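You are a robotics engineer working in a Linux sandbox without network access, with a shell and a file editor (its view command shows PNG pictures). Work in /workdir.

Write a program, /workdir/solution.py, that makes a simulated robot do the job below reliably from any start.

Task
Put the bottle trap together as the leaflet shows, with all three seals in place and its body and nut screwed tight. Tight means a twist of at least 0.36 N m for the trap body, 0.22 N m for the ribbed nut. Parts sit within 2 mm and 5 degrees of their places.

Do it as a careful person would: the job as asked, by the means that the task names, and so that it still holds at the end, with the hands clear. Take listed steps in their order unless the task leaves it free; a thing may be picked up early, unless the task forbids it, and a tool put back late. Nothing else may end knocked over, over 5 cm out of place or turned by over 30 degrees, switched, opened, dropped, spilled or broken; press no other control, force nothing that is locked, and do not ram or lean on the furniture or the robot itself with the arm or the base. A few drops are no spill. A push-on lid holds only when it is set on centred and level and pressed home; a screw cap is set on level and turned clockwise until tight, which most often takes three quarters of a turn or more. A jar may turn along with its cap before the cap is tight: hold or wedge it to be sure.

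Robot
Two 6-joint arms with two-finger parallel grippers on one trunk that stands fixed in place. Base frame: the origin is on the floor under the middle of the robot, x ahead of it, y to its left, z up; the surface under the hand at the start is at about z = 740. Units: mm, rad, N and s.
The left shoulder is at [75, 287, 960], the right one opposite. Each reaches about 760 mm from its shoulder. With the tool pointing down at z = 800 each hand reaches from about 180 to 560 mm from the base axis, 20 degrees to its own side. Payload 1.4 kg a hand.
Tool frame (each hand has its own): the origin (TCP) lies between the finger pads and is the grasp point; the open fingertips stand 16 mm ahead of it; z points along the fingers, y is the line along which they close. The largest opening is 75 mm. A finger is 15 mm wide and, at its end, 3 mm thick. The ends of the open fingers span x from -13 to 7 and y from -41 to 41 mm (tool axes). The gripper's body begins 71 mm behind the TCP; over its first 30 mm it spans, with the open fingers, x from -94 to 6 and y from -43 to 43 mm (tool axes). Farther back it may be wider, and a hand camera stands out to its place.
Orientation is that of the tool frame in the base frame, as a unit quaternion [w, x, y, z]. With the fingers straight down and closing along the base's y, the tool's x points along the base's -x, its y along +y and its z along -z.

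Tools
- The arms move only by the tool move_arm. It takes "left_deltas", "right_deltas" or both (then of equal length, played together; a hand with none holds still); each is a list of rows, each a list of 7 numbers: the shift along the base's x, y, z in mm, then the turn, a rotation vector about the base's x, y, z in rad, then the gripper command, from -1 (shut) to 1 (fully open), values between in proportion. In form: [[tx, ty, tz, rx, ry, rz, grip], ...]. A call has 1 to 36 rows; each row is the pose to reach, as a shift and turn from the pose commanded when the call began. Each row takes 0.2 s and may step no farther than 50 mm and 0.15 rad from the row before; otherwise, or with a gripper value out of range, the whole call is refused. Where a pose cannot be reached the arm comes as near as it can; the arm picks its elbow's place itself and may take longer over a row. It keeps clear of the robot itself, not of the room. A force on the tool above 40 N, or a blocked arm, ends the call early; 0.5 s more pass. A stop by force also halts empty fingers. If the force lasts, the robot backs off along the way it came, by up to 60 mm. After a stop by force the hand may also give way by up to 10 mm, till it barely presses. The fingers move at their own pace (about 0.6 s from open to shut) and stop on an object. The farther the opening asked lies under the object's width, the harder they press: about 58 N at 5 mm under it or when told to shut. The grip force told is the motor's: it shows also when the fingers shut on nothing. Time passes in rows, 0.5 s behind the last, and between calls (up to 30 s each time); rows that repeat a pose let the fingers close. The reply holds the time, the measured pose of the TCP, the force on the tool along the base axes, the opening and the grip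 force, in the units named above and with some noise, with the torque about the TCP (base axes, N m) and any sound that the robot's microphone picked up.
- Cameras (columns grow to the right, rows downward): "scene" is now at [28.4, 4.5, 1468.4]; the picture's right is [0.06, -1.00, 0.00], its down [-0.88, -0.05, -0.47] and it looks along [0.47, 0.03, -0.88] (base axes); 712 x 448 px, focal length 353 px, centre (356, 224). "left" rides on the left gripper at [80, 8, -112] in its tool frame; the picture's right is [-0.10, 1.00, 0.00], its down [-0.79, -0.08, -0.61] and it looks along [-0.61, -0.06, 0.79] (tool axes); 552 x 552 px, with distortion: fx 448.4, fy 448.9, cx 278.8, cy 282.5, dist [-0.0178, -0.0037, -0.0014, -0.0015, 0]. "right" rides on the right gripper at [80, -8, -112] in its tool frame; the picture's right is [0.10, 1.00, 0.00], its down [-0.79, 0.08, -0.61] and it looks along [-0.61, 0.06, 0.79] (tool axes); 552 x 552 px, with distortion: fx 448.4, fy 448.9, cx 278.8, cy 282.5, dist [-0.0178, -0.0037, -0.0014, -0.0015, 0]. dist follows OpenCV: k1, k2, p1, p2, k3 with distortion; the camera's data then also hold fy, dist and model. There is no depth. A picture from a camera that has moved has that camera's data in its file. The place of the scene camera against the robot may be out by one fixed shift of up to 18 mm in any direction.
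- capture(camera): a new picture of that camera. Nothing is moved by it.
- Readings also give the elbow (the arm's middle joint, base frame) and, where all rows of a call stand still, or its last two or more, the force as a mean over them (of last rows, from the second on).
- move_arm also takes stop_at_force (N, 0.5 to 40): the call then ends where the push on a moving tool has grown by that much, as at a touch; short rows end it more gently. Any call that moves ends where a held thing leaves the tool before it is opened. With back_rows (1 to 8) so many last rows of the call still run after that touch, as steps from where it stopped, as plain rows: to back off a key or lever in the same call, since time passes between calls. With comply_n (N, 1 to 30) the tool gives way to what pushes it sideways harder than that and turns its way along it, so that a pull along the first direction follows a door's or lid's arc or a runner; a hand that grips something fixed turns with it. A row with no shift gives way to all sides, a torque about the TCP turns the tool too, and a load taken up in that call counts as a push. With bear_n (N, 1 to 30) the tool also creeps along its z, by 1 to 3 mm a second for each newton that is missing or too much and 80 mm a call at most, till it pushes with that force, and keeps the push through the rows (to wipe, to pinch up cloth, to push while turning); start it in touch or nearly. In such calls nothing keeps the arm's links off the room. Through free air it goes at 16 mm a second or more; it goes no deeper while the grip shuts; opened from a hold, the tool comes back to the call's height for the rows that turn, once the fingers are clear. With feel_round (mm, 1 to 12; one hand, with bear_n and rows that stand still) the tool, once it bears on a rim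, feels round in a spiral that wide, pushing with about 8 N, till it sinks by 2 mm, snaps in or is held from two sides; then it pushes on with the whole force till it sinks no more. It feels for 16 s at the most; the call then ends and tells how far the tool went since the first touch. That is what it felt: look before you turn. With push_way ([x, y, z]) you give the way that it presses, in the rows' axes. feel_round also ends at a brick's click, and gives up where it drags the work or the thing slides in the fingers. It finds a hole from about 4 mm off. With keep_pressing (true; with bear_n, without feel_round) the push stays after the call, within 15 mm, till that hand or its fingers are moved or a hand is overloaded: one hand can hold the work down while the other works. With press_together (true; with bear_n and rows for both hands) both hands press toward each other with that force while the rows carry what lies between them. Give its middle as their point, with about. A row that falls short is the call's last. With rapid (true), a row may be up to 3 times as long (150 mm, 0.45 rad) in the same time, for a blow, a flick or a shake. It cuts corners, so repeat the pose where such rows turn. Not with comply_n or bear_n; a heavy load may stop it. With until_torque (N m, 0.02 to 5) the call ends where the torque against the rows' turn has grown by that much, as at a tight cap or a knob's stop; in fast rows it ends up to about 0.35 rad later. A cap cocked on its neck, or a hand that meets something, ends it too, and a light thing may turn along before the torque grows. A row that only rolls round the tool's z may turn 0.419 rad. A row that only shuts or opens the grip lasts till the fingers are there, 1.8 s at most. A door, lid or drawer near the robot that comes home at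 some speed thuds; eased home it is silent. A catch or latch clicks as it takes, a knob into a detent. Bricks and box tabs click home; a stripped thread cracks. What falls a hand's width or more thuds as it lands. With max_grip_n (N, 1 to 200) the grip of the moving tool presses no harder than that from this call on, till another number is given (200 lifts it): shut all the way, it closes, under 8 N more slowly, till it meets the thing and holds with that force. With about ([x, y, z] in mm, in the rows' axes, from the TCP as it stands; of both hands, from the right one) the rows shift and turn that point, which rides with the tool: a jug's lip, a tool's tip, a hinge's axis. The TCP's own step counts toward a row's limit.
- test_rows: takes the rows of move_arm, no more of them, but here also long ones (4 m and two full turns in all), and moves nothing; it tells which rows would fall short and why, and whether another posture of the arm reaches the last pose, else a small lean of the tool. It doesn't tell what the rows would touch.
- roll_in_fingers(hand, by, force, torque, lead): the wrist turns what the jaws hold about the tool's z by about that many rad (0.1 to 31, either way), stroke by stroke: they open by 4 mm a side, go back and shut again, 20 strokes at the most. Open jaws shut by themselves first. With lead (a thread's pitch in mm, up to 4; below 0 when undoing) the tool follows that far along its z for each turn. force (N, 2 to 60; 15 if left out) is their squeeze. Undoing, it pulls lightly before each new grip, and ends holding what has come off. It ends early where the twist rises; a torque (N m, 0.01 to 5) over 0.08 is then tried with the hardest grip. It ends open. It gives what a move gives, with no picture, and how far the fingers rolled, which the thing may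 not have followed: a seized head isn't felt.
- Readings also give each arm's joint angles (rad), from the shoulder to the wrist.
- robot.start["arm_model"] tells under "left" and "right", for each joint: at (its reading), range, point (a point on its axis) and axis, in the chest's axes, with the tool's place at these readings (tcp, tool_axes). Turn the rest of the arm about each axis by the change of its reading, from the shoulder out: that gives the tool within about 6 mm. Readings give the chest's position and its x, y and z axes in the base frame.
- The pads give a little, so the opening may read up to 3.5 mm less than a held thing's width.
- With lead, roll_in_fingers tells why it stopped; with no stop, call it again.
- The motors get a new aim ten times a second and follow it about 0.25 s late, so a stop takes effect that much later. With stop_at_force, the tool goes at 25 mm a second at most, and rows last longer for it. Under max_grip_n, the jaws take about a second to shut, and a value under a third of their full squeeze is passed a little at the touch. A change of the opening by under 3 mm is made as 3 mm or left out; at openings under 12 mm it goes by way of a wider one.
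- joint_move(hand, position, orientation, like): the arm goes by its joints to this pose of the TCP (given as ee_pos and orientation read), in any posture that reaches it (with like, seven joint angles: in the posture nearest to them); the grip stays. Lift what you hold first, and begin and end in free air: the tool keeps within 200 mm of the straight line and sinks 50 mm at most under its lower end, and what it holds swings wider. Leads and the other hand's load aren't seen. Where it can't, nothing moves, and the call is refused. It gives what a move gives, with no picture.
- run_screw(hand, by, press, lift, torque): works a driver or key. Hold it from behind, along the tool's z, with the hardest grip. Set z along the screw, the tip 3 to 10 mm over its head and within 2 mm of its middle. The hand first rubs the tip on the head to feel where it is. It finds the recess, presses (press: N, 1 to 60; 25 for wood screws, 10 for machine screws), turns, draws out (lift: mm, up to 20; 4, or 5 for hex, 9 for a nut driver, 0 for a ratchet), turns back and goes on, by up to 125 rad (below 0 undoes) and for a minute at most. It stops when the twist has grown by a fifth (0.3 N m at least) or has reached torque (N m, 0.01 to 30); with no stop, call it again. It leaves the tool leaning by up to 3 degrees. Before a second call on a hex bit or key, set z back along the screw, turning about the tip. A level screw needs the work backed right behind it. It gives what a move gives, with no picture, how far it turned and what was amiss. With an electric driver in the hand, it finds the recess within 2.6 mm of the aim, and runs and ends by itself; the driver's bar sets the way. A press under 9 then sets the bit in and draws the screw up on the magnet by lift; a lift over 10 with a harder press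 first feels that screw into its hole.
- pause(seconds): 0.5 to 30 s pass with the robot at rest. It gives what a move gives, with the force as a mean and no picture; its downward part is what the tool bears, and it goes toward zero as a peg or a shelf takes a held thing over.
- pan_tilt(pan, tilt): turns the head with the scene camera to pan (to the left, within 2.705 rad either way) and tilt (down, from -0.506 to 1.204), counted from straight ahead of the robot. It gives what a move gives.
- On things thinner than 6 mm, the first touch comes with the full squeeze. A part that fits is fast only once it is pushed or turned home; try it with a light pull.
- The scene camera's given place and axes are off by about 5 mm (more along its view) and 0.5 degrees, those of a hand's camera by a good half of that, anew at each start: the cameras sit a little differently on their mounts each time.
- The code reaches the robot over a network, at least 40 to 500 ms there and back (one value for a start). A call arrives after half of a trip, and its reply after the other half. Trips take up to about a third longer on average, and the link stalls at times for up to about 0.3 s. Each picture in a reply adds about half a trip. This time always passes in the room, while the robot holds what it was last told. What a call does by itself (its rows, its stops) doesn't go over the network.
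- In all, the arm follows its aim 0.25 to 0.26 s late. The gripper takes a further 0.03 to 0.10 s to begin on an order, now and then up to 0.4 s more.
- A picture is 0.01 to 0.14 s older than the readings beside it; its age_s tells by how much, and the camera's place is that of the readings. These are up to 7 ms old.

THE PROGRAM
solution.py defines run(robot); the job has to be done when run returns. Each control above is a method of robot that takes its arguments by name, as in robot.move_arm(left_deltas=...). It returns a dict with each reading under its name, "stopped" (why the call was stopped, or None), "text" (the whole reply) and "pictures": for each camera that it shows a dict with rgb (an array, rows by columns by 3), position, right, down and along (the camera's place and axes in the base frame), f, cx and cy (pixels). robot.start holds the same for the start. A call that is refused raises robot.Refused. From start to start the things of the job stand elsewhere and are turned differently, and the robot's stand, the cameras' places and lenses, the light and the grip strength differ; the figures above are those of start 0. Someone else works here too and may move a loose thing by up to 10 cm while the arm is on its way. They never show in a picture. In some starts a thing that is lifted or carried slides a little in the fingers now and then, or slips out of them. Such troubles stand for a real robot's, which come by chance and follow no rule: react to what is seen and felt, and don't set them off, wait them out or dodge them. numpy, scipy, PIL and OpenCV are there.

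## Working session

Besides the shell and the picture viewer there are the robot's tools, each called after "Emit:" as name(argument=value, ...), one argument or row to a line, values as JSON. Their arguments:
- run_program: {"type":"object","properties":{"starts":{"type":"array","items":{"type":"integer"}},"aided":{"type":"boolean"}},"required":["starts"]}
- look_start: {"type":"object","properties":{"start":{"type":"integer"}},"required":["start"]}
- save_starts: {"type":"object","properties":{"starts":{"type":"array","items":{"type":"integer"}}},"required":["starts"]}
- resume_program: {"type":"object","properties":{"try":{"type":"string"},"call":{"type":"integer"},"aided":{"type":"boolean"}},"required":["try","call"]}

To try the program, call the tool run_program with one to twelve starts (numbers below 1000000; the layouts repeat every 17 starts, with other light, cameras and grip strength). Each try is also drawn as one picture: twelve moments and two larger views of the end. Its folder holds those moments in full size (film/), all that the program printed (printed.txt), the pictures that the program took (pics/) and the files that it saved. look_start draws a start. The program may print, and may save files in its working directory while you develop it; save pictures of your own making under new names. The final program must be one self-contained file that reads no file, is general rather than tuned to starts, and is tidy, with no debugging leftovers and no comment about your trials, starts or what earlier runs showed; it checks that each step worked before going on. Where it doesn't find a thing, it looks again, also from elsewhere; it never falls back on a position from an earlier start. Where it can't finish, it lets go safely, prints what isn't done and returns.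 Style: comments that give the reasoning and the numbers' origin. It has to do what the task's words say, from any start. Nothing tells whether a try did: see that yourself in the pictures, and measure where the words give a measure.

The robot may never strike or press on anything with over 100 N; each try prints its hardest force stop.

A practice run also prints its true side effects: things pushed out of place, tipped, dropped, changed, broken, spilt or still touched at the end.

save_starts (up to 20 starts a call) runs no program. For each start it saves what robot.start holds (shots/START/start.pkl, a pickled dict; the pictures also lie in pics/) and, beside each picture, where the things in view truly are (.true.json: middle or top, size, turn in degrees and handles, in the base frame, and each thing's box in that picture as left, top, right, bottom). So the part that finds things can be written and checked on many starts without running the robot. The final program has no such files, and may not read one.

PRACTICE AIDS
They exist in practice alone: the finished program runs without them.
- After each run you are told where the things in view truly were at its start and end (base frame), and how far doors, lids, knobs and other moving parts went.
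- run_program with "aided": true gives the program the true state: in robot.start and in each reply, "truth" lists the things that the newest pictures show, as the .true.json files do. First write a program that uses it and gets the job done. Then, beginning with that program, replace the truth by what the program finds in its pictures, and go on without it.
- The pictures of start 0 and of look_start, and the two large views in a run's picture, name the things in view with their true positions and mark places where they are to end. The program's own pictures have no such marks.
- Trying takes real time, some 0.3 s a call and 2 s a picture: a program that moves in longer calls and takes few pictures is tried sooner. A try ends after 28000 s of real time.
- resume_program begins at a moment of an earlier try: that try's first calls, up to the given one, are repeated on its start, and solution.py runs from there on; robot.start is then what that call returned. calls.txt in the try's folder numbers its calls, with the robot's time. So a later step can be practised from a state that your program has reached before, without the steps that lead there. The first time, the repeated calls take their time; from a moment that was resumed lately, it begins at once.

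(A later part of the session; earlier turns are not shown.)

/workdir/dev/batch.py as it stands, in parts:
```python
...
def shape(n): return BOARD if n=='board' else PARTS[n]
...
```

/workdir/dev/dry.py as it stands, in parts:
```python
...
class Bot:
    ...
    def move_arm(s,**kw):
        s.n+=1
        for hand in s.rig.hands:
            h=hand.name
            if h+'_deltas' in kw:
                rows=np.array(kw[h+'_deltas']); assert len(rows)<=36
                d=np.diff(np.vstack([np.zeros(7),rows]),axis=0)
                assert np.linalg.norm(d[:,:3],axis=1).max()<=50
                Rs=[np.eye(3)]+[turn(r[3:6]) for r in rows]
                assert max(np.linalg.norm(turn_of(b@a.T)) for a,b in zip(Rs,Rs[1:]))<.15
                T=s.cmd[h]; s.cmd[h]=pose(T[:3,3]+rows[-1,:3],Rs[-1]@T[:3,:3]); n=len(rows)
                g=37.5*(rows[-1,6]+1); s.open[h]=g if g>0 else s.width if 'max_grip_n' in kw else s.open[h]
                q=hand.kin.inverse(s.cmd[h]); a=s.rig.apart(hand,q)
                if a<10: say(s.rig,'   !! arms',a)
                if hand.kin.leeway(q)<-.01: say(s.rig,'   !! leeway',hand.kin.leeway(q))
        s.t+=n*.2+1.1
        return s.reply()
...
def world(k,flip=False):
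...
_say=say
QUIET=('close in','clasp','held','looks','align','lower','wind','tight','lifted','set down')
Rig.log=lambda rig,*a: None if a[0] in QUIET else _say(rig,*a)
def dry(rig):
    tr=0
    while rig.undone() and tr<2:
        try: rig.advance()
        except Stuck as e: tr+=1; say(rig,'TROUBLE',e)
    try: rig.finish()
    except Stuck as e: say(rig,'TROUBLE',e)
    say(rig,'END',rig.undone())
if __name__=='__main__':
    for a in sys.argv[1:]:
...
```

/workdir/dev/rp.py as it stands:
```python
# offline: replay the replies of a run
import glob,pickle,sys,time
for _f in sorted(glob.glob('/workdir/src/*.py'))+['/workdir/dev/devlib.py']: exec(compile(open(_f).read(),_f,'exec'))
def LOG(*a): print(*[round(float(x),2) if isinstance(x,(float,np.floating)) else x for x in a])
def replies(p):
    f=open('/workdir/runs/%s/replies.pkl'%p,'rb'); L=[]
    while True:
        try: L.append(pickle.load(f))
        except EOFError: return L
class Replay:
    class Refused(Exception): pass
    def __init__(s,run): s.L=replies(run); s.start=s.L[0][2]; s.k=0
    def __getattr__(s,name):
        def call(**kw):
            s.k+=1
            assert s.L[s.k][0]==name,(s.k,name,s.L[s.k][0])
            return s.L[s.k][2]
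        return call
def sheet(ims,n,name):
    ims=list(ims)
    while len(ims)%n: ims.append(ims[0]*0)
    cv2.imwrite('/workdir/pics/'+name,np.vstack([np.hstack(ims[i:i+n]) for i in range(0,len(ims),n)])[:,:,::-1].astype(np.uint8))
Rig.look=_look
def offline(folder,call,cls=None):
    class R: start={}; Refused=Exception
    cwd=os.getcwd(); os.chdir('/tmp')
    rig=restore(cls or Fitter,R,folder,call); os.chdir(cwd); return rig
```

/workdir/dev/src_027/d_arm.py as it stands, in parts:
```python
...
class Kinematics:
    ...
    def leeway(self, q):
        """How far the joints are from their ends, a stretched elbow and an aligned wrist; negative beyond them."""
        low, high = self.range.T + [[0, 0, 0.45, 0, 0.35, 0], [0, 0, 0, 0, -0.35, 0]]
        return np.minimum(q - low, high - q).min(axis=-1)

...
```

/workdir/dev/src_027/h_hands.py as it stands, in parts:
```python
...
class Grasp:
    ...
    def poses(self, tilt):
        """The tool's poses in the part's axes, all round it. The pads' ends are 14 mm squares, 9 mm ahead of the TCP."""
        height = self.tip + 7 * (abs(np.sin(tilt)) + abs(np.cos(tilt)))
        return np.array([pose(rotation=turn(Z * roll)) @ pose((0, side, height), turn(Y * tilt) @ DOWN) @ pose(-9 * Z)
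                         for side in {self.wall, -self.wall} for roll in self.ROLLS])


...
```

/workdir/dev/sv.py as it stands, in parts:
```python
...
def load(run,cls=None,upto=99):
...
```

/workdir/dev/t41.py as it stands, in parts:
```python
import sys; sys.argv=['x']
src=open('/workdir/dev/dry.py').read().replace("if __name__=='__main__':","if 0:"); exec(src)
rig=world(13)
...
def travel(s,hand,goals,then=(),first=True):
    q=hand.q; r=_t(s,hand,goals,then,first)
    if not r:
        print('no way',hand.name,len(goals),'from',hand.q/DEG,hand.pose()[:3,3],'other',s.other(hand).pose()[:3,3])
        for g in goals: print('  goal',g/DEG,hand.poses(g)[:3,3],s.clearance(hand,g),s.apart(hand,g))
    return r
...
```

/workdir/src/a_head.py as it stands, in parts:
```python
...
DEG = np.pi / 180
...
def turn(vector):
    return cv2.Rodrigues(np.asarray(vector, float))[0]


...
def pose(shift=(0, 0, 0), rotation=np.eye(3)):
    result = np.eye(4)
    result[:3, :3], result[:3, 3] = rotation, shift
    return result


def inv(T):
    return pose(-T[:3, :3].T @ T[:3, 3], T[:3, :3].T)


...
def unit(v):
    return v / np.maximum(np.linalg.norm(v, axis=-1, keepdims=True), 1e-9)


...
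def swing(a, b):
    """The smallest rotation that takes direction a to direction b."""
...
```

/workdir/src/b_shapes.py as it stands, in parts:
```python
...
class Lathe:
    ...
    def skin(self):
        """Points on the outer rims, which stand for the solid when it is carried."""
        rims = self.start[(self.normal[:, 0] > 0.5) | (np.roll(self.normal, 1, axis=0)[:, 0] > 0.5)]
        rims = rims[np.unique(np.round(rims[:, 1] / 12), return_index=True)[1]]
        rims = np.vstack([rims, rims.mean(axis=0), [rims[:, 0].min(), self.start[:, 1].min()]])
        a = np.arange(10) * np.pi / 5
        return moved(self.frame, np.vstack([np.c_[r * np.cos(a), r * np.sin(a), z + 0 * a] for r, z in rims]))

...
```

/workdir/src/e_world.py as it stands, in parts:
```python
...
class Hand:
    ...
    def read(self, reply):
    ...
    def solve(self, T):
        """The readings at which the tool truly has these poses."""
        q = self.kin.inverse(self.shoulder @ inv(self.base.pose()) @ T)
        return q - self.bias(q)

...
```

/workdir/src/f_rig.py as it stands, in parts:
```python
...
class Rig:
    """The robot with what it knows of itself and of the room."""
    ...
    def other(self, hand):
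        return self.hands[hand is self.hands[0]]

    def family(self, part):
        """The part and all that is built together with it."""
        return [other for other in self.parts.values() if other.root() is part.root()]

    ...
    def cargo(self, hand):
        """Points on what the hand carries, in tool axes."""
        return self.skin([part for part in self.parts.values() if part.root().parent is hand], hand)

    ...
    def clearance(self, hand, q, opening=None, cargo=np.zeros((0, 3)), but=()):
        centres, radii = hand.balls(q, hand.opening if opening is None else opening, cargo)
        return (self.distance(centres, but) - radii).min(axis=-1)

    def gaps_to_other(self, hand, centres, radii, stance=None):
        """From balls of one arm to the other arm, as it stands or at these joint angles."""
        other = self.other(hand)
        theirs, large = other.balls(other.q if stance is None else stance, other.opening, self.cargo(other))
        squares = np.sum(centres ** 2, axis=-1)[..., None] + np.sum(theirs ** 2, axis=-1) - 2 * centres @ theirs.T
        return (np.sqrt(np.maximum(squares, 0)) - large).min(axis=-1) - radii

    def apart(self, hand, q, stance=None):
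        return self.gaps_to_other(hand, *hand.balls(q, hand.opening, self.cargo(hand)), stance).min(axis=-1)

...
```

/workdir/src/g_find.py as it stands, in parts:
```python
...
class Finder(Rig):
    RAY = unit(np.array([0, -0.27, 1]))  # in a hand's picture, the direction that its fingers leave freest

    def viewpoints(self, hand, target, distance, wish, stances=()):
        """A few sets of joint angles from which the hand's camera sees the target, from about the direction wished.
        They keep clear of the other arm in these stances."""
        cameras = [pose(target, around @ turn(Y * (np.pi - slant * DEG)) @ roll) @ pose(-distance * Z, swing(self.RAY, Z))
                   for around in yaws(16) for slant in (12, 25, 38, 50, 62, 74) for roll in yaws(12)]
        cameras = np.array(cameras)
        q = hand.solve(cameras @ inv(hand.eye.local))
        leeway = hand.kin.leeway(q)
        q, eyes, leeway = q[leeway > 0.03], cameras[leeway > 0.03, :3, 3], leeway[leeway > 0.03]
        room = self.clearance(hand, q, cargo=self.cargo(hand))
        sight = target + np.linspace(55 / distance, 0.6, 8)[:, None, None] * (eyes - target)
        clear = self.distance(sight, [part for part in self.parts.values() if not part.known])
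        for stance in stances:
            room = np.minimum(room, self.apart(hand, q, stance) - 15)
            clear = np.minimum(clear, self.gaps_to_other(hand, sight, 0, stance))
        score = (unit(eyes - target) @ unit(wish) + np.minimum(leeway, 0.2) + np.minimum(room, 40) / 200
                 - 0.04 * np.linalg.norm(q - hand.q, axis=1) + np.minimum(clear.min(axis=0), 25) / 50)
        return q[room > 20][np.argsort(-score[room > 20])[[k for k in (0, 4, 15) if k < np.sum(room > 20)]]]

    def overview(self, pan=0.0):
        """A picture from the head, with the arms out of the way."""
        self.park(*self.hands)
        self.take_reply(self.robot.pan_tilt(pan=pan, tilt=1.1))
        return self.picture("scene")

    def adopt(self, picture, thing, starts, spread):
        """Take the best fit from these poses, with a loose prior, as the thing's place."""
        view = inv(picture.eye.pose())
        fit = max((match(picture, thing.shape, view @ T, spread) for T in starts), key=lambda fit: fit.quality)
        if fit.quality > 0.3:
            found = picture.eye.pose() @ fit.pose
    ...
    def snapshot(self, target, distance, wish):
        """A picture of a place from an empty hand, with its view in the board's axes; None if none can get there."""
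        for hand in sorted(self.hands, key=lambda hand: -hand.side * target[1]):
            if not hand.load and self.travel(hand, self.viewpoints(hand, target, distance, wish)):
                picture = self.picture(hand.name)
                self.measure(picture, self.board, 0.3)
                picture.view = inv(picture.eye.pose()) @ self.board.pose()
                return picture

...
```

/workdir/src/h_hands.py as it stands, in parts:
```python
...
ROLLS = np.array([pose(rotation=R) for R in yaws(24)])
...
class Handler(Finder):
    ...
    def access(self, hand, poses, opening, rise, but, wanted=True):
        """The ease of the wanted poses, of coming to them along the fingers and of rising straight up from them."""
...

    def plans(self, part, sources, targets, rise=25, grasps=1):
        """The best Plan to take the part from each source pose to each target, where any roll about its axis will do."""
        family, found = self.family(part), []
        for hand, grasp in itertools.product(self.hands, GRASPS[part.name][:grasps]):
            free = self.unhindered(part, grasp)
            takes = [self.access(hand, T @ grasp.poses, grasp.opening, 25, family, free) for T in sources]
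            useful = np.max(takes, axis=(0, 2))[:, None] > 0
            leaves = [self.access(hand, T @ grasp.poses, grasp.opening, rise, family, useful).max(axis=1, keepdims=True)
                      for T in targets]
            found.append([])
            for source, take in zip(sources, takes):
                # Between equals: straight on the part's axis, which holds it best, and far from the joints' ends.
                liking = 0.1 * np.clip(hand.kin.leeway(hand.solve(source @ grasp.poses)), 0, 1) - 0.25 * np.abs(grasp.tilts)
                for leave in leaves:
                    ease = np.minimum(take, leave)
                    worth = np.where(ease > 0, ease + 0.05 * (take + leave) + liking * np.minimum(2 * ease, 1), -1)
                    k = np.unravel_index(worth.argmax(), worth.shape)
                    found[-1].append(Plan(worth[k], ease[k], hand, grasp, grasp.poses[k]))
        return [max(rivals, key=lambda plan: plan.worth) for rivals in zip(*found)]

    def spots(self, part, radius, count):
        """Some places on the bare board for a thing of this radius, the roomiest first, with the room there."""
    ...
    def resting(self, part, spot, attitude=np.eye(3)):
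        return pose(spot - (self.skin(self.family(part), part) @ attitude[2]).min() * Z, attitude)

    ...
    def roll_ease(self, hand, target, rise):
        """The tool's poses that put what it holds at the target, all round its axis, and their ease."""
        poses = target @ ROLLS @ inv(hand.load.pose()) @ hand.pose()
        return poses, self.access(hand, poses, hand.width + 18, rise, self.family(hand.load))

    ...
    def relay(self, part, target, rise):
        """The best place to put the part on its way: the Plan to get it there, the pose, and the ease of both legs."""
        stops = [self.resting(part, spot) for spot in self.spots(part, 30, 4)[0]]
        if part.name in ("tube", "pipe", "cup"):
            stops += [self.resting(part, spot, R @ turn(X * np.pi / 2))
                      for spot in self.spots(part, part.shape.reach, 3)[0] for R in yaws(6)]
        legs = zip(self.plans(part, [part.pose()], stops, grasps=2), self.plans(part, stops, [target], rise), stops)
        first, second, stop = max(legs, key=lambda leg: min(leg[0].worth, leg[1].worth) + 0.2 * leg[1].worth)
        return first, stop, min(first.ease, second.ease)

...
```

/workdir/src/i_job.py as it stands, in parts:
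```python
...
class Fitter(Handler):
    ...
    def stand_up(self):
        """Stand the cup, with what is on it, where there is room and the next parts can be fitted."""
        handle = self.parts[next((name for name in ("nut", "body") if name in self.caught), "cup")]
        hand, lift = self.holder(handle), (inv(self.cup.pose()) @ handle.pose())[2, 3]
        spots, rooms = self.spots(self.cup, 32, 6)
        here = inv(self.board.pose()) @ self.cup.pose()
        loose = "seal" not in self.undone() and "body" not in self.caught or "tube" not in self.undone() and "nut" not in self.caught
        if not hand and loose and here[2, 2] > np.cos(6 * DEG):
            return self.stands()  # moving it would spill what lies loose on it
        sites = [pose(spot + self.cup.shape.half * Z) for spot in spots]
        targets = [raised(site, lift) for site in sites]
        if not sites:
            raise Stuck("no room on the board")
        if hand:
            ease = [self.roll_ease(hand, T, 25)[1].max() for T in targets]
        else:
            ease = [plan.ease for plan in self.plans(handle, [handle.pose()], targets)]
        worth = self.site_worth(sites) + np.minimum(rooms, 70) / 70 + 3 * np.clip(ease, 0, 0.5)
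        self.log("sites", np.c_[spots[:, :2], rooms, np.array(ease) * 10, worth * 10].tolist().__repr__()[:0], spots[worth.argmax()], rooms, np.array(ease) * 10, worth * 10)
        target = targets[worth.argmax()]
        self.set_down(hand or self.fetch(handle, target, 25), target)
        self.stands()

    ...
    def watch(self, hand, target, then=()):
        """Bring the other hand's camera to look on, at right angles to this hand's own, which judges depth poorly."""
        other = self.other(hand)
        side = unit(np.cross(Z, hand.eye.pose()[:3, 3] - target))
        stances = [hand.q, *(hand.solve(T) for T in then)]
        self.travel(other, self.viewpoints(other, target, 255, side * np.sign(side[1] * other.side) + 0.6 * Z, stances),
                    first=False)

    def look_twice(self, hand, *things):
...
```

```bash
cd /workdir; cat > dev/t42.py <<'E'
import sys; sys.argv=['x']
src=open('/workdir/dev/dry.py').read().replace("if __name__=='__main__':","if 0:"); exec(src)
rig=world(13)
_v=Finder.viewpoints
def vp(self,hand,target,distance,wish,stances=()):
    for D in (255,285,320):
        cameras = np.array([pose(target, around @ turn(Y * (np.pi - slant * DEG)) @ roll) @ pose(-D * Z, swing(self.RAY, Z))
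                   for around in yaws(16) for slant in (12, 25, 38, 50, 62, 74) for roll in yaws(12)])
        q = hand.solve(cameras @ inv(hand.eye.local)); ok=hand.kin.leeway(q)>.03; q=q[ok]; e=unit(cameras[ok,:3,3]-target)
        c=self.clearance(hand,q); a=[self.apart(hand,q,s) for s in stances]; good=(c>20)&(np.min(a,axis=0)>35)
        print('   ',D,len(q),(c>20).sum(),[int(((x>35)&(c>20)).sum()) for x in a],good.sum(),'best dot %.2f'%(e[good]@unit(wish)).max(initial=-1), 'with 25:',((c>20)&(np.min(a,axis=0)>25)).sum())
    return _v(self,hand,target,distance,wish,stances)
Finder.viewpoints=vp
dry(rig)
E
python dev/t42.py | grep -v "arms\|sites"
```

```text
[0 0/2] plan cup 1.0 left tilt 0.0
[8 10/2] carry cup 1.0
[16 22/2] plan seal 1.0 left tilt 0.0
[24 36/2] carry seal 1.0
    255 73 34 [0, 0, 2] 0 best dot -1.00 with 25: 0
    285 77 37 [0, 0, 4] 0 best dot -1.00 with 25: 0
    320 80 42 [14, 15, 15] 14 best dot 1.00 with 25: 18
[25 38/3] watch STAYED dist 540 slant 57 apart 110
[34 47/3] plan body 0.77 left tilt 45.0
[42 59/3] carry body 1.0
    255 73 34 [28, 31, 33] 28 best dot 0.98 with 25: 30
    285 77 37 [36, 37, 37] 36 best dot 0.98 with 25: 37
    320 80 42 [42, 42, 42] 42 best dot 0.98 with 25: 42
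[44 67/4] watch moved dist 255 slant 62 apart 104
    255 72 33 [2] 2 best dot 0.74 with 25: 5
    285 74 37 [8] 8 best dot 0.91 with 25: 14
    320 78 40 [18] 18 best dot 0.79 with 25: 24
[65 109/5] watch moved dist 255 slant 74 apart 133
[67 122/6] station 2.64 [380. -80. 940.] [-0.5  0.8  0.4] 1.6
[91 173/6] carry body 1.0
[99 186/7] plan tube 1.0 left tilt 30.0
[107 197/7] carry tube 1.0
    255 166 114 [42, 18, 30] 18 best dot 1.00 with 25: 28
    285 153 99 [45, 34, 42] 32 best dot 1.00 with 25: 44
    320 138 84 [49, 47, 45] 45 best dot 1.00 with 25: 47
[109 205/7] watch moved dist 255 slant 74 apart 94
[125 222/8] plan cone 1.0 left tilt 0.0
[134 238/8] carry cone 1.0
    255 166 114 [6, 1, 17] 1 best dot 0.58 with 25: 6
    285 153 99 [13, 8, 22] 8 best dot 0.72 with 25: 20
    320 138 84 [27, 28, 29] 26 best dot 0.77 with 25: 35
[136 244/8] watch moved dist 255 slant 50 apart 158
[145 253/8] plan nut 1.0 left tilt 0.0
[154 271/9] carry nut 1.0
    255 166 114 [0, 0, 5] 0 best dot -1.00 with 25: 0
    285 153 99 [3, 1, 10] 1 best dot 0.84 with 25: 7
    320 138 84 [23, 24, 24] 21 best dot 0.88 with 25: 32
[155 277/9] watch STAYED dist 547 slant 66 apart 168
    255 187 123 [15] 15 best dot 0.94 with 25: 21
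    285 178 113 [18] 18 best dot 0.94 with 25: 26
    320 163 102 [28] 28 best dot 0.98 with 25: 44
[175 318/10] watch moved dist 255 slant 74 apart 103
[177 331/11] station 2.64 [380. -80. 940.] [-0.5  0.8  0.4] 1.57
[201 382/12] carry nut 1.0
[209 398/12] plan pipe 1.0 right tilt 45.0
[217 410/12] carry pipe 1.0
    255 260 241 [45, 38, 62] 37 best dot 0.99 with 25: 51
    285 221 190 [57, 51, 72] 49 best dot 0.99 with 25: 58
    320 179 148 [60, 66, 73] 59 best dot 0.99 with 25: 68
[220 420/13] watch moved dist 255 slant 74 apart 97
[230 431/13] plan washer 1.0 left tilt 15.0
[239 447/13] carry washer 1.0
    255 129 88 [14, 7, 21] 6 best dot 1.00 with 25: 16
    285 118 70 [20, 19, 29] 19 best dot 1.00 with 25: 28
    320 107 49 [25, 26, 24] 23 best dot 1.00 with 25: 28
[241 456/14] watch moved dist 255 slant 74 apart 111
[251 470/14] END []
```

```bash
cd /workdir; python - <<'E'
p='src/g_find.py'; s=open(p).read()
a=s.index('    RAY = unit'); b=s.index('    def overview')
s=s[:a]+'''    RAY = unit(np.array([0, -0.27, 1]))  # in a hand's picture, the direction that its fingers leave freest
    SIGHTS = np.array([pose(rotation=around @ turn(Y * (180 - slant) * DEG) @ roll)
                       for around in yaws(18) for slant in (12, 25, 38, 50, 62, 74) for roll in yaws(12)])

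    def viewpoints(self, hand, target, distances, wish, stances=()):
        """A few sets of joint angles from which the hand's camera sees the target, from near and from about the
        direction wished. They keep clear of the other arm in these stances."""
        found, missing = [], [part for part in self.parts.values() if not part.known]
        for distance in distances:
            cameras = pose(target) @ self.SIGHTS @ pose(-distance * Z, swing(self.RAY, Z))
            q = hand.solve(cameras @ inv(hand.eye.local))
            leeway = hand.kin.leeway(q)
            q, eyes, leeway = q[leeway > 0.03], cameras[leeway > 0.03, :3, 3], leeway[leeway > 0.03]
            room = self.clearance(hand, q, cargo=self.cargo(hand))
            sight = target + np.linspace(55 / distance, 0.6, 8)[:, None, None] * (eyes - target)
            clear = self.distance(sight, missing)
            for stance in stances:
                room = np.minimum(room, self.apart(hand, q, stance) - 10)
                clear = np.minimum(clear, self.gaps_to_other(hand, sight, 0, stance))
            score = (unit(eyes - target) @ unit(wish) + np.minimum(leeway, 0.2) + np.minimum(room, 40) / 200 - distance / 300
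                     - 0.04 * np.linalg.norm(q - hand.q, axis=1) + np.minimum(clear.min(axis=0), 25) / 50)
            found += zip(score[room > 20], q[room > 20])
        return [q for _, q in sorted(found, key=lambda option: -option[0])[:20:5]]

'''+s[b:]
s=s.replace("self.viewpoints(hand, target, distance, wish)","self.viewpoints(hand, target, (distance, distance + 50), wish)")
open(p,'w').write(s)
p='src/i_job.py'; s=open(p).read()
s=s.replace('''        stances = [hand.q, *(hand.solve(T) for T in then)]
        self.travel(other, self.viewpoints(other, target, 255, side * np.sign(side[1] * other.side) + 0.6 * Z, stances),
                    first=False)
''','''        wish, stances = side * np.sign(side[1] * other.side) + 0.6 * Z, [hand.q, *(hand.solve(T) for T in then)]
        self.travel(other, self.viewpoints(other, target, (255, 290, 330), wish, stances), first=False)
''')
s=s.replace('''np.c_[spots[:, :2], rooms, np.array(ease) * 10, worth * 10].tolist().__repr__()[:0], ''','')
open(p,'w').write(s)
p='dev/dry.py'; s=open(p).read()
s=s.replace("if a<10: say","if a<10 and not any(x.load is s.rig.cup for x in s.rig.hands) and s.rig.other(hand).load is None or a<-3: say")
s=s.replace("'set down')","'set down','carry')")
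open(p,'w').write(s)
E
(python dev/dry.py 0 2 3 6 7 8 14 15 16 > /tmp/d1.txt 2>&1 &  python dev/dry.py 1 1f 4 4f 5 5f 9 9f 10 10f 11 11f 12 12f 13f > /tmp/d2.txt 2>&1; wait); cat /tmp/d1.txt /tmp/d2.txt | grep -v "sites\|station" | awk '/^####/{printf "\n%s: ",$3;next} /watch moved/{printf "w%s/%s/%s ",$6,$8,$10;next} /plan/{printf "%s %s %s%s; ",$4,$5,substr($6,1,1),$8;next} {printf "\n    %s\n",$0}'
```

```text
0: cup 1.0 l45.0; seal 1.0 l0.0; w290/74/120 
    [35 51/3] relay body -1.0 -1.0 left [364.4 243.  791. ] [0. 0. 1.]
body -1.0 l165.0; 
    [35 51/3] TROUBLE no hand can take the body to its place

    [35 51/4] relay body -1.0 -1.0 left [364.4 243.  791. ] [0. 0. 1.]
body -1.0 l165.0; 
    [35 51/4] TROUBLE no hand can take the body to its place

    [36 56/4] END ['body', 'tube', 'cone', 'nut', 'pipe', 'washer']

2: cup 1.0 l0.0; seal 1.0 l0.0; w290/74/55 body 0.88 l60.0; w255/74/141 w255/74/99 tube 1.0 l15.0; w255/74/123 cone 1.0 l0.0; w290/74/51 nut 1.0 l0.0; w255/74/95 w255/74/91 pipe 1.0 l30.0; w255/74/94 washer 1.0 l30.0; w255/62/82 
    [254 461/13] END []

3: cup 1.0 r0.0; seal 1.0 r30.0; w290/74/81 body 1.0 l75.0; w255/74/93 w255/38/40 
    [102 197/8] relay tube -1.0 1.0 left [367.2 259.8 767.8] [0. 1. 0.]
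tube 1.0 l60.0; w255/62/103 cone 0.84 r30.0; w255/62/101 nut 1.0 r30.0; w255/74/88 w255/74/86 pipe 1.0 r60.0; w255/62/105 washer 1.0 l30.0; w255/74/88 
    [273 506/13] END []

6: cup 1.0 l0.0; seal 1.0 l0.0; w255/74/83 body 1.0 l45.0; w255/62/116 w255/74/100 tube 1.0 r45.0; w255/62/103 cone 1.0 l30.0; w255/62/96 nut 1.0 r60.0; w255/74/103 w255/74/102 pipe 1.0 l15.0; w255/74/98 washer 1.0 r45.0; w255/62/96 
    [256 482/11] END []

7: cup 1.0 l45.0; seal 1.0 r15.0; w290/74/78 body 1.0 l75.0; w255/74/104 w255/62/73 
    [104 205/9] relay tube -2.3 0.14 left [367.4 175.1 767.8] [-0.9 -0.5  0. ]
tube 1.0 l75.0; w255/62/104 cone 1.0 r0.0; w255/74/130 nut 1.0 r45.0; w255/74/102 w255/74/55 pipe 1.0 r15.0; w255/74/98 washer 1.0 r30.0; w255/74/85 
    [276 521/16] END []

8: cup 1.0 l0.0; seal 1.0 l0.0; w255/74/97 body 1.0 l30.0; w255/74/57 w255/74/93 tube 1.0 l15.0; w255/38/38 cone 1.0 l15.0; 
    [130 240/6]    !! arms 7.16
w255/74/72 nut 1.0 r30.0; w255/74/103 w255/74/95 pipe 0.63 l30.0; 
    [216 418/9]    !! arms 7.16
w255/74/79 washer 1.0 r30.0; w255/74/97 
    [256 488/11] END []

14: cup 1.0 l45.0; seal 0.96 l0.0; w330/74/157 body 0.35 r90.0; w290/50/98 w255/74/99 tube 1.0 l15.0; w255/74/100 cone 1.0 l15.0; w255/74/85 nut 0.63 l45.0; w255/74/109 w255/74/100 pipe 1.0 r45.0; w255/62/102 washer 1.0 r45.0; w255/74/95 
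    [257 484/12] END []

15: cup 1.0 l30.0; seal 0.92 l30.0; w290/74/126 body 1.0 l75.0; w255/74/123 w255/74/31 tube 0.89 r15.0; w255/74/80 cone 1.0 r15.0; w255/62/90 nut 1.0 r15.0; w255/74/100 w255/62/51 pipe 0.99 r30.0; w290/74/83 washer 1.0 r30.0; w255/74/109 
    [254 461/12] END []

16: cup 1.0 l15.0; seal 1.0 l0.0; w256/74/79 body 0.77 l45.0; w255/62/110 w255/74/104 tube 1.0 r45.0; w255/50/136 cone 1.0 l0.0; w255/74/133 
    [148 274/9] relay nut 0.22 -5.92 left [ 419.5 -154.1  759.1] [0. 0. 1.]
nut 0.22 r60.0; w255/62/147 w255/74/85 pipe 1.0 l30.0; w290/74/85 washer 1.0 r45.0; w255/74/98 
    [255 493/13] END []

1: cup 1.0 r0.0; seal 1.0 l0.0; w255/74/79 body 0.99 l60.0; w255/74/108 w255/50/67 tube 1.0 l30.0; w255/74/88 cone 1.0 r15.0; w290/38/118 nut 1.0 r15.0; w255/38/55 w255/50/67 pipe 1.0 r15.0; w255/62/96 washer 1.0 r15.0; w255/62/90 
    [254 474/12] END []

1f: cup 1.0 r0.0; seal 1.0 l0.0; w255/74/79 body 1.0 l60.0; w290/62/88 w255/38/46 tube 1.0 l30.0; w255/74/88 cone 1.0 r15.0; w290/38/118 nut 1.0 r15.0; w255/38/55 w255/50/67 pipe 1.0 r15.0; w255/62/97 washer 1.0 r15.0; w255/62/91 
    [254 472/12] END []

4: cup 1.0 l15.0; seal 1.0 l0.0; w255/74/69 body 0.48 l75.0; w255/74/113 w290/74/111 tube 1.0 l30.0; w255/74/93 cone 1.0 l0.0; w290/74/141 nut 1.0 l0.0; w330/74/145 w255/74/113 pipe 1.0 l15.0; w255/74/95 washer 1.0 l15.0; w290/74/86 
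    [251 478/12] END []

4f: cup 1.0 l15.0; seal 1.0 l0.0; w255/74/69 body 0.57 l60.0; 
    [45 77/3] watch STAYED dist 710 slant 65 apart 7
w290/74/111 tube 1.0 l30.0; w255/74/93 cone 1.0 l0.0; w290/74/141 nut 1.0 l0.0; w255/74/35 w255/74/115 pipe 1.0 l15.0; w255/74/95 washer 1.0 l15.0; w290/74/86 
    [252 488/10] END []

5: cup 1.0 r30.0; seal 1.0 l0.0; w255/62/75 body 0.73 l60.0; w255/50/123 w255/74/92 tube 1.0 l60.0; w255/62/108 cone 1.0 l15.0; w255/62/89 nut 1.0 r45.0; w255/74/103 w255/74/98 pipe 1.0 l15.0; w255/74/91 washer 1.0 r45.0; w255/74/100 
    [257 487/11] END []

5f: cup 1.0 r30.0; seal 1.0 l0.0; w255/62/75 
    [37 60/3] relay body -1.0 -1.0 left [441.5 142.8 790.8] [0. 0. 1.]
body -1.0 l165.0; 
    [37 60/3] TROUBLE no hand can take the body to its place

    [37 60/4] relay body -1.0 -1.0 left [441.5 142.8 790.8] [0. 0. 1.]
body -1.0 l165.0; 
    [37 60/4] TROUBLE no hand can take the body to its place

    [38 63/4] END ['body', 'tube', 'cone', 'nut', 'pipe', 'washer']

9: cup 1.0 l0.0; seal 0.99 r15.0; w290/74/129 body 1.0 l75.0; w255/50/98 w255/38/49 
    [94 188/6] TROUBLE no way to take the body to its place

    [94 188/7] TROUBLE no way to take the body to its place

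    [94 188/7] TROUBLE no way to take the body to its place

    [94 188/7] END ['tube', 'cone', 'nut', 'pipe', 'washer']

9f: cup 1.0 l0.0; seal 1.0 r0.0; w290/50/115 body 1.0 r45.0; w290/50/114 w255/38/51 
    [94 194/6] TROUBLE no way to take the body to its place

    [94 194/7] TROUBLE no way to take the body to its place

    [94 194/7] TROUBLE no way to take the body to its place

    [94 194/7] END ['tube', 'cone', 'nut', 'pipe', 'washer']

10: cup 0.63 r30.0; seal 1.0 l0.0; w330/74/135 body 1.0 l60.0; w255/74/108 w255/74/99 tube 1.0 l15.0; w255/74/84 cone 1.0 l0.0; w290/74/141 nut 1.0 l0.0; w255/74/35 w290/74/115 pipe 1.0 l15.0; w255/62/94 washer 1.0 l15.0; w255/74/85 
    [255 487/11] END []

10f: cup 0.63 r30.0; seal 1.0 l0.0; w330/74/135 body 0.61 l75.0; w255/74/128 w255/74/102 tube 1.0 l15.0; w255/74/84 cone 1.0 l0.0; w290/74/141 nut 1.0 l0.0; w255/74/35 w290/74/116 pipe 1.0 l15.0; w255/62/91 washer 1.0 l15.0; w255/74/82 
    [255 476/12] END []

11: cup 1.0 l15.0; seal 1.0 l0.0; w290/74/121 body 0.91 r75.0; w290/62/118 w255/74/125 tube 1.0 l30.0; w255/74/79 cone 1.0 l0.0; w255/74/79 nut 1.0 l0.0; w290/74/51 w255/74/93 pipe 1.0 l30.0; w255/62/88 washer 1.0 l15.0; w255/74/80 
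    [255 475/11] END []

11f: cup 1.0 l15.0; seal 1.0 l0.0; w290/74/121 
    [35 47/3] relay body 0.06 -1.0 left [392.2 138.7 790.9] [0. 0. 1.]
body 0.06 r90.0; w255/62/118 w255/74/125 tube 1.0 l30.0; w255/74/79 cone 1.0 l0.0; w255/74/79 nut 1.0 l0.0; w290/74/51 w255/74/93 pipe 1.0 l30.0; w255/62/89 washer 1.0 l15.0; w255/74/81 
    [255 482/11] END []

12: cup 1.0 l30.0; seal 1.0 l0.0; w255/50/114 body 1.0 l60.0; w255/74/123 w255/74/97 tube 1.0 l30.0; w255/74/89 cone 1.0 l15.0; w330/74/89 nut 1.0 l0.0; w290/74/51 w255/38/103 pipe 1.0 r45.0; w255/62/103 washer 1.0 r45.0; w255/62/95 
    [254 476/14] END []

12f: cup 1.0 l30.0; seal 1.0 l0.0; w255/50/114 body 1.0 l60.0; w255/74/123 w255/74/117 tube 1.0 l30.0; w255/74/89 cone 1.0 l15.0; w330/74/89 nut 1.0 l0.0; w290/74/51 w255/74/103 pipe 1.0 r45.0; w255/62/104 washer 1.0 r45.0; w255/62/96 
    [254 474/11] END []

13f: cup 1.0 l0.0; seal 1.0 l0.0; w290/74/149 body 0.73 l75.0; w290/62/123 w255/74/88 tube 1.0 l30.0; w255/74/84 cone 1.0 l0.0; w255/74/79 nut 1.0 l0.0; w330/74/114 w255/74/96 pipe 1.0 r45.0; w255/62/103 washer 1.0 l15.0; w255/74/86 
    [254 474/10] END []
```

```bash
cd /workdir; python - <<'E'
p='src/h_hands.py'; s=open(p).read()
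s=s.replace('''        """The best Plan to take the part from each source pose to each target, where any roll about its axis will do."""''','''        """The best Plan to take the part from each source pose to each target."""''')
s=s.replace('''            leaves = [self.access(hand, T @ grasp.poses, grasp.opening, rise, family, useful).max(axis=1, keepdims=True)
                      for T in targets]
''','''            leaves = [self.access(hand, T @ grasp.poses, grasp.opening, rise, family, useful) for T in targets]
            leaves = [leave.max(axis=1, keepdims=True) if self.any_roll(part, T) else leave
                      for leave, T in zip(leaves, targets)]
''')
s=s.replace('''    def plans(self''','''    def any_roll(self, part, T):
        """Whether the part's turn about its axis does not matter at pose T: a lying body needs its outlet sideways."""
        return T[2, 2] > 0.5 or self.parts["body"] not in self.family(part)

    def plans(self''')
s=s.replace('''        poses = target @ ROLLS @ inv(hand.load.pose()) @ hand.pose()
''','''        poses = target @ ROLLS[:None if self.any_roll(hand.load, target) else 1] @ inv(hand.load.pose()) @ hand.pose()
''')
s=s.replace('''        if part.name in ("tube", "pipe", "cup"):
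            stops += [self.resting(part, spot, R @ turn(X * np.pi / 2))
                      for spot in self.spots(part, part.shape.reach, 3)[0] for R in yaws(6)]
''','''        if part.shape.half > 20:  # long enough to lie still on its side
            now = part.pose()[:3, :3]
            lying = swing(now[:, 2], now[:, 2] * [1, 1, 0] + 0.01 * X) @ now
            radius = np.linalg.norm(self.skin(self.family(part), part), axis=1).max()
            stops += [self.resting(part, spot, R @ lying) for spot in self.spots(part, radius, 3)[0] for R in yaws(8)]
''')
open(p,'w').write(s)
E
cat > dev/t41.py <<'E'
import sys; A=sys.argv[1]
src=open('/workdir/dev/dry.py').read().replace("if __name__=='__main__':","if 0:"); exec(src)
rig=world(int(A.rstrip('f')),A.endswith('f'))
_t=Rig.travel
def travel(s,hand,goals,then=(),first=True):
    q=hand.q; r=_t(s,hand,goals,then,first)
    if not r:
        print('no way',hand.name,len(goals),'from',hand.q/DEG,hand.pose()[:3,3],'other',s.other(hand).pose()[:3,3],'apart',s.apart(hand,hand.q),'clear',s.clearance(hand,hand.q,cargo=s.cargo(hand)))
        for g in goals: print('  goal',g/DEG,hand.poses(g)[:3,3],s.clearance(hand,g,cargo=s.cargo(hand)),s.apart(hand,g))
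    return r
Rig.travel=travel
dry(rig)
E
python dev/t41.py 9 | grep -B3 -A3 "no way" | head -30;  python dev/t41.py 4f | grep -B3 -A5 "no way" | head -20; python dev/dry.py 0 5f 11f | grep "relay\|body\|END"
```

```text
[68 125/4] watch moved dist 255 slant 38 apart 49
[70 137/5] station 2.67 [420.  80. 910.] [-0.5 -0.8  0.4] 1.6
[94 188/6] sites [367.2 199.6 750. ] [132.5 108.3 161.1  56.4  44.7  45.9] [-59.4 -59.4 -59.4 -59.4   6.9   5.3] [71.2 71.2 70.6 32.1 59.4 55.6]
[94 188/6] TROUBLE no way to take the body to its place
[94 188/7] sites [367.2 199.6 750. ] [132.5 108.3 161.1  56.4  44.7  45.9] [-59.4 -59.4 -59.4 -59.4   6.9   5.3] [71.2 71.2 70.6 32.1 59.4 55.6]
[94 188/7] TROUBLE no way to take the body to its place
[94 188/7] TROUBLE no way to take the body to its place
[94 188/7] END ['tube', 'cone', 'nut', 'pipe', 'washer']
[16 22/2] plan seal 1.0 left tilt 0.0
[26 46/2] watch moved dist 255 slant 74 apart 69
[35 54/3] plan body 0.57 left tilt 60.0
no way right 0 from [ -0.   -8.3 110.   78.3  90.   -0. ] [ 250. -300.  990.] other [489.1 241.9 905.8] apart 300.4479981481986 clear 35.6939828290445
[45 77/3] watch STAYED dist 710 slant 65 apart 7
[65 119/3] watch moved dist 290 slant 74 apart 111
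[67 132/4] station 2.64 [380. -80. 940.] [-0.5  0.8  0.4] 1.6
[91 183/5] sites [383.8 266.1 749.7] [149.7  80.5  81.4  73.2 109.2  76.3] [ 10.   10.    7.9   2.   -3.  -59.4] [87. 87. 87. 45. 34. 34.]
[99 196/5] plan tube 1.0 left tilt 30.0
[35 51/4] relay body -1.0 1.0 left [419.1  87.5 779.6] [-0.8 -0.6  0. ]
[52 81/5] plan body 1.0 left tilt 45.0
[229 439/12] relay pipe -5.92 0.95 right [360.3  71.9 765.2] [-0.8  0.6  0. ]
[287 537/13] END []
[37 60/4] relay body -1.0 0.91 left [440.5 162.8 778.3] [-0.  1. -0.]
[54 87/4] plan body 0.86 left tilt 45.0
[273 516/12] END []
[35 47/3] relay body 0.06 0.45 right [524.7  -8.5 778.6] [-0.6  0.8 -0. ]
[51 72/3] plan body 1.0 left tilt 45.0
[269 500/9] END []
```

```bash
cd /workdir && ls -la src dev | head -100 && wc -l src/* && cat dev/mk.sh && cat dev/x21.py dev/x22.py
```

```text
dev:
total 488
drwxr-xr-x 3 agent agent  4096 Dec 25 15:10 .
drwxr-xr-x 8 agent agent  4096 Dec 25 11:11 ..
-rw-r--r-- 1 agent agent  1602 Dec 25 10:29 base0.py
-rw-r--r-- 1 agent agent  4269 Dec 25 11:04 base1.py
-rw-r--r-- 1 agent agent 20229 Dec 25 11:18 batch.pkl
-rw-r--r-- 1 agent agent  5112 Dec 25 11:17 batch.py
-rw-r--r-- 1 agent agent 50962 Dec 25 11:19 batch2.pkl
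-rw-r--r-- 1 agent agent 16876 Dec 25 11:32 caminit.pkl
-rw-r--r-- 1 agent agent  4640 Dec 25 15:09 devlib.py
-rw-r--r-- 1 agent agent  4343 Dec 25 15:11 dry.py
-rw-r--r-- 1 agent agent  1379 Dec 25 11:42 fake.py
-rw-r--r-- 1 agent agent 85375 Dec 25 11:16 kd.pkl
-rw-r--r-- 1 agent agent   811 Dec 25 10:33 kin.py
-rw-r--r-- 1 agent agent 31548 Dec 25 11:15 kitfits.pkl
-rwxr-xr-x 1 agent agent   189 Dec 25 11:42 mk.sh
-rw-r--r-- 1 agent agent  2221 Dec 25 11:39 off.py
-rw-r--r-- 1 agent agent   546 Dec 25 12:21 ov.py
-rw-r--r-- 1 agent agent   607 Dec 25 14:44 pics.py
-rw-r--r-- 1 agent agent   490 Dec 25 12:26 rd.py
-rw-r--r-- 1 agent agent  1156 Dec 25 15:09 rp.py
-rw-r--r-- 1 agent agent  3718 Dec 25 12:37 shape.py
drwxr-xr-x 2 agent agent  4096 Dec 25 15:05 src_027
-rw-r--r-- 1 agent agent   941 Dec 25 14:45 sv.py
-rw-r--r-- 1 agent agent   632 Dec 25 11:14 t1.py
-rw-r--r-- 1 agent agent  1018 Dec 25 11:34 t10.py
-rw-r--r-- 1 agent agent   734 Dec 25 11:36 t11.py
-rw-r--r-- 1 agent agent   737 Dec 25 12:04 t12.py
-rw-r--r-- 1 agent agent   772 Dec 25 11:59 t13.py
-rw-r--r-- 1 agent agent   584 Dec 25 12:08 t14.py
-rw-r--r-- 1 agent agent   377 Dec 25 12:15 t15.py
-rw-r--r-- 1 agent agent   601 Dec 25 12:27 t16.py
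-rw-r--r-- 1 agent agent  1306 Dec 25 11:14 t2.py
-rw-r--r-- 1 agent agent   415 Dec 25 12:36 t20.py
-rw-r--r-- 1 agent agent   318 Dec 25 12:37 t21.py
-rw-r--r-- 1 agent agent   801 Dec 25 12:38 t22.py
-rw-r--r-- 1 agent agent  1535 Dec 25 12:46 t23.py
-rw-r--r-- 1 agent agent  1719 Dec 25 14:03 t24.py
-rw-r--r-- 1 agent agent  1496 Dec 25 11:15 t3.py
-rw-r--r-- 1 agent agent   549 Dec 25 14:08 t30.py
-rw-r--r-- 1 agent agent   885 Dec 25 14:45 t31.py
-rw-r--r-- 1 agent agent   894 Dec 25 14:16 t32.py
-rw-r--r-- 1 agent agent  1192 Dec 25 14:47 t33.py
-rw-r--r-- 1 agent agent   506 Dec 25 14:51 t34.py
-rw-r--r-- 1 agent agent  2105 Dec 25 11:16 t4.py
-rw-r--r-- 1 agent agent   531 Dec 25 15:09 t40.py
-rw-r--r-- 1 agent agent   643 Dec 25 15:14 t41.py
-rw-r--r-- 1 agent agent   977 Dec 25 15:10 t42.py
-rw-r--r-- 1 agent agent  1111 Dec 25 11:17 t5.py
-rw-r--r-- 1 agent agent  2365 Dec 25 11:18 t6.py
-rw-r--r-- 1 agent agent   452 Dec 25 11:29 t7.py
-rw-r--r-- 1 agent agent  1122 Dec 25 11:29 t8.py
-rw-r--r-- 1 agent agent   800 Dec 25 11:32 t9.py
-rw-r--r-- 1 agent agent  1172 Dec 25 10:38 vis0.py
-rw-r--r-- 1 agent agent   342 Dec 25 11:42 x1.py
-rw-r--r-- 1 agent agent  1873 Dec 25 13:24 x10.py
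-rw-r--r-- 1 agent agent  1910 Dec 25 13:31 x11.py
-rw-r--r-- 1 agent agent  1804 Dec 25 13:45 x12.py
-rw-r--r-- 1 agent agent   972 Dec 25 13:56 x13.py
-rw-r--r-- 1 agent agent  3835 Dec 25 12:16 x2.py
-rw-r--r-- 1 agent agent   673 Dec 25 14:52 x20.py
-rw-r--r-- 1 agent agent   981 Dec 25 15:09 x21.py
-rw-r--r-- 1 agent agent    64 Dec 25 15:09 x22.py
-rw-r--r-- 1 agent agent   743 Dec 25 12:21 x3.py
-rw-r--r-- 1 agent agent  1364 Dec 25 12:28 x4.py
-rw-r--r-- 1 agent agent  1490 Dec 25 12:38 x5.py
-rw-r--r-- 1 agent agent  1935 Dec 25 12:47 x6.py
-rw-r--r-- 1 agent agent  1556 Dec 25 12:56 x7.py
-rw-r--r-- 1 agent agent  1441 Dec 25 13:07 x8.py
-rw-r--r-- 1 agent agent   946 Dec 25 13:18 x9.py
-rw-r--r-- 1 agent agent  5316 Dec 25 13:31 xlib.py

src:
total 132
drwxr-xr-x 2 agent agent  4096 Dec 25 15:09 .
drwxr-xr-x 8 agent agent  4096 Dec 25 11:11 ..
-rw-r--r-- 1 agent agent  2400 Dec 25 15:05 a_head.py
-rw-r--r-- 1 agent agent 12559 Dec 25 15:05 b_shapes.py
-rw-r--r-- 1 agent agent 13454 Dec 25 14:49 c_vision.py
-rw-r--r-- 1 agent agent  5336 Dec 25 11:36 d_arm.py
-rw-r--r-- 1 agent agent  9011 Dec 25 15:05 e_world.py
-rw-r--r-- 1 agent agent 15963 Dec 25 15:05 f_rig.py
-rw-r--r-- 1 agent agent 15143 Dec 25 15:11 g_find.py
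-rw-r--r-- 1 agent agent 13771 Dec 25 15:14 h_hands.py
-rw-r--r-- 1 agent agent 19129 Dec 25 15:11 i_job.py
    97 src/a_head.py
   226 src/b_shapes.py
   225 src/c_vision.py
    84 src/d_arm.py
   200 src/e_world.py
   277 src/f_rig.py
   254 src/g_find.py
   248 src/h_hands.py
   358 src/i_job.py
  1969 total
#!/bin/bash
# build solution.py from the sources plus an experiment
cd /workdir; cat src/*.py dev/devlib.py "$@" > solution.py; python -c "import ast;ast.parse(open('solution.py').read())"
def report(rig):
    tr=rig.robot.truth
    if 'cup' not in tr: return
    say(rig,'TRUTH',*['%s %s t%s @%d;'%(n,[int(v) for v in t['centre']],t['tilt'],t['n']) for n,t in tr.items() if n!='board' and t['n']>=rig.robot.n-4])
def job(rig,begin=True,most=10):
    troubles=0; troubled=False
    if begin:
        rig.begin(); rig.find(list(rig.parts.values())); checkpoint(rig)
    while rig.undone() and troubles<most:
        try:
            if troubled: troubled=False; rig.take_stock()
            rig.advance()
        except Stuck as e:
            troubles+=1; troubled=True; say(rig,'TROUBLE',e); print('trouble at',rig.robot.n,e)
        report(rig); checkpoint(rig)
    rig.finish(); print('undone',rig.undone())
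    import resource; say(rig,'END',rig.undone(),'MEM',resource.getrusage(0).ru_maxrss/1e3,'CPU',time.process_time())
def guarded(f,*a,**k):
    try: f(*a,**k)
    except BaseException:
        LOG(traceback.format_exc()); print(traceback.format_exc()[-500:])
def run(robot):
    guarded(job,fresh(Fitter,robot,900),most=4)
```

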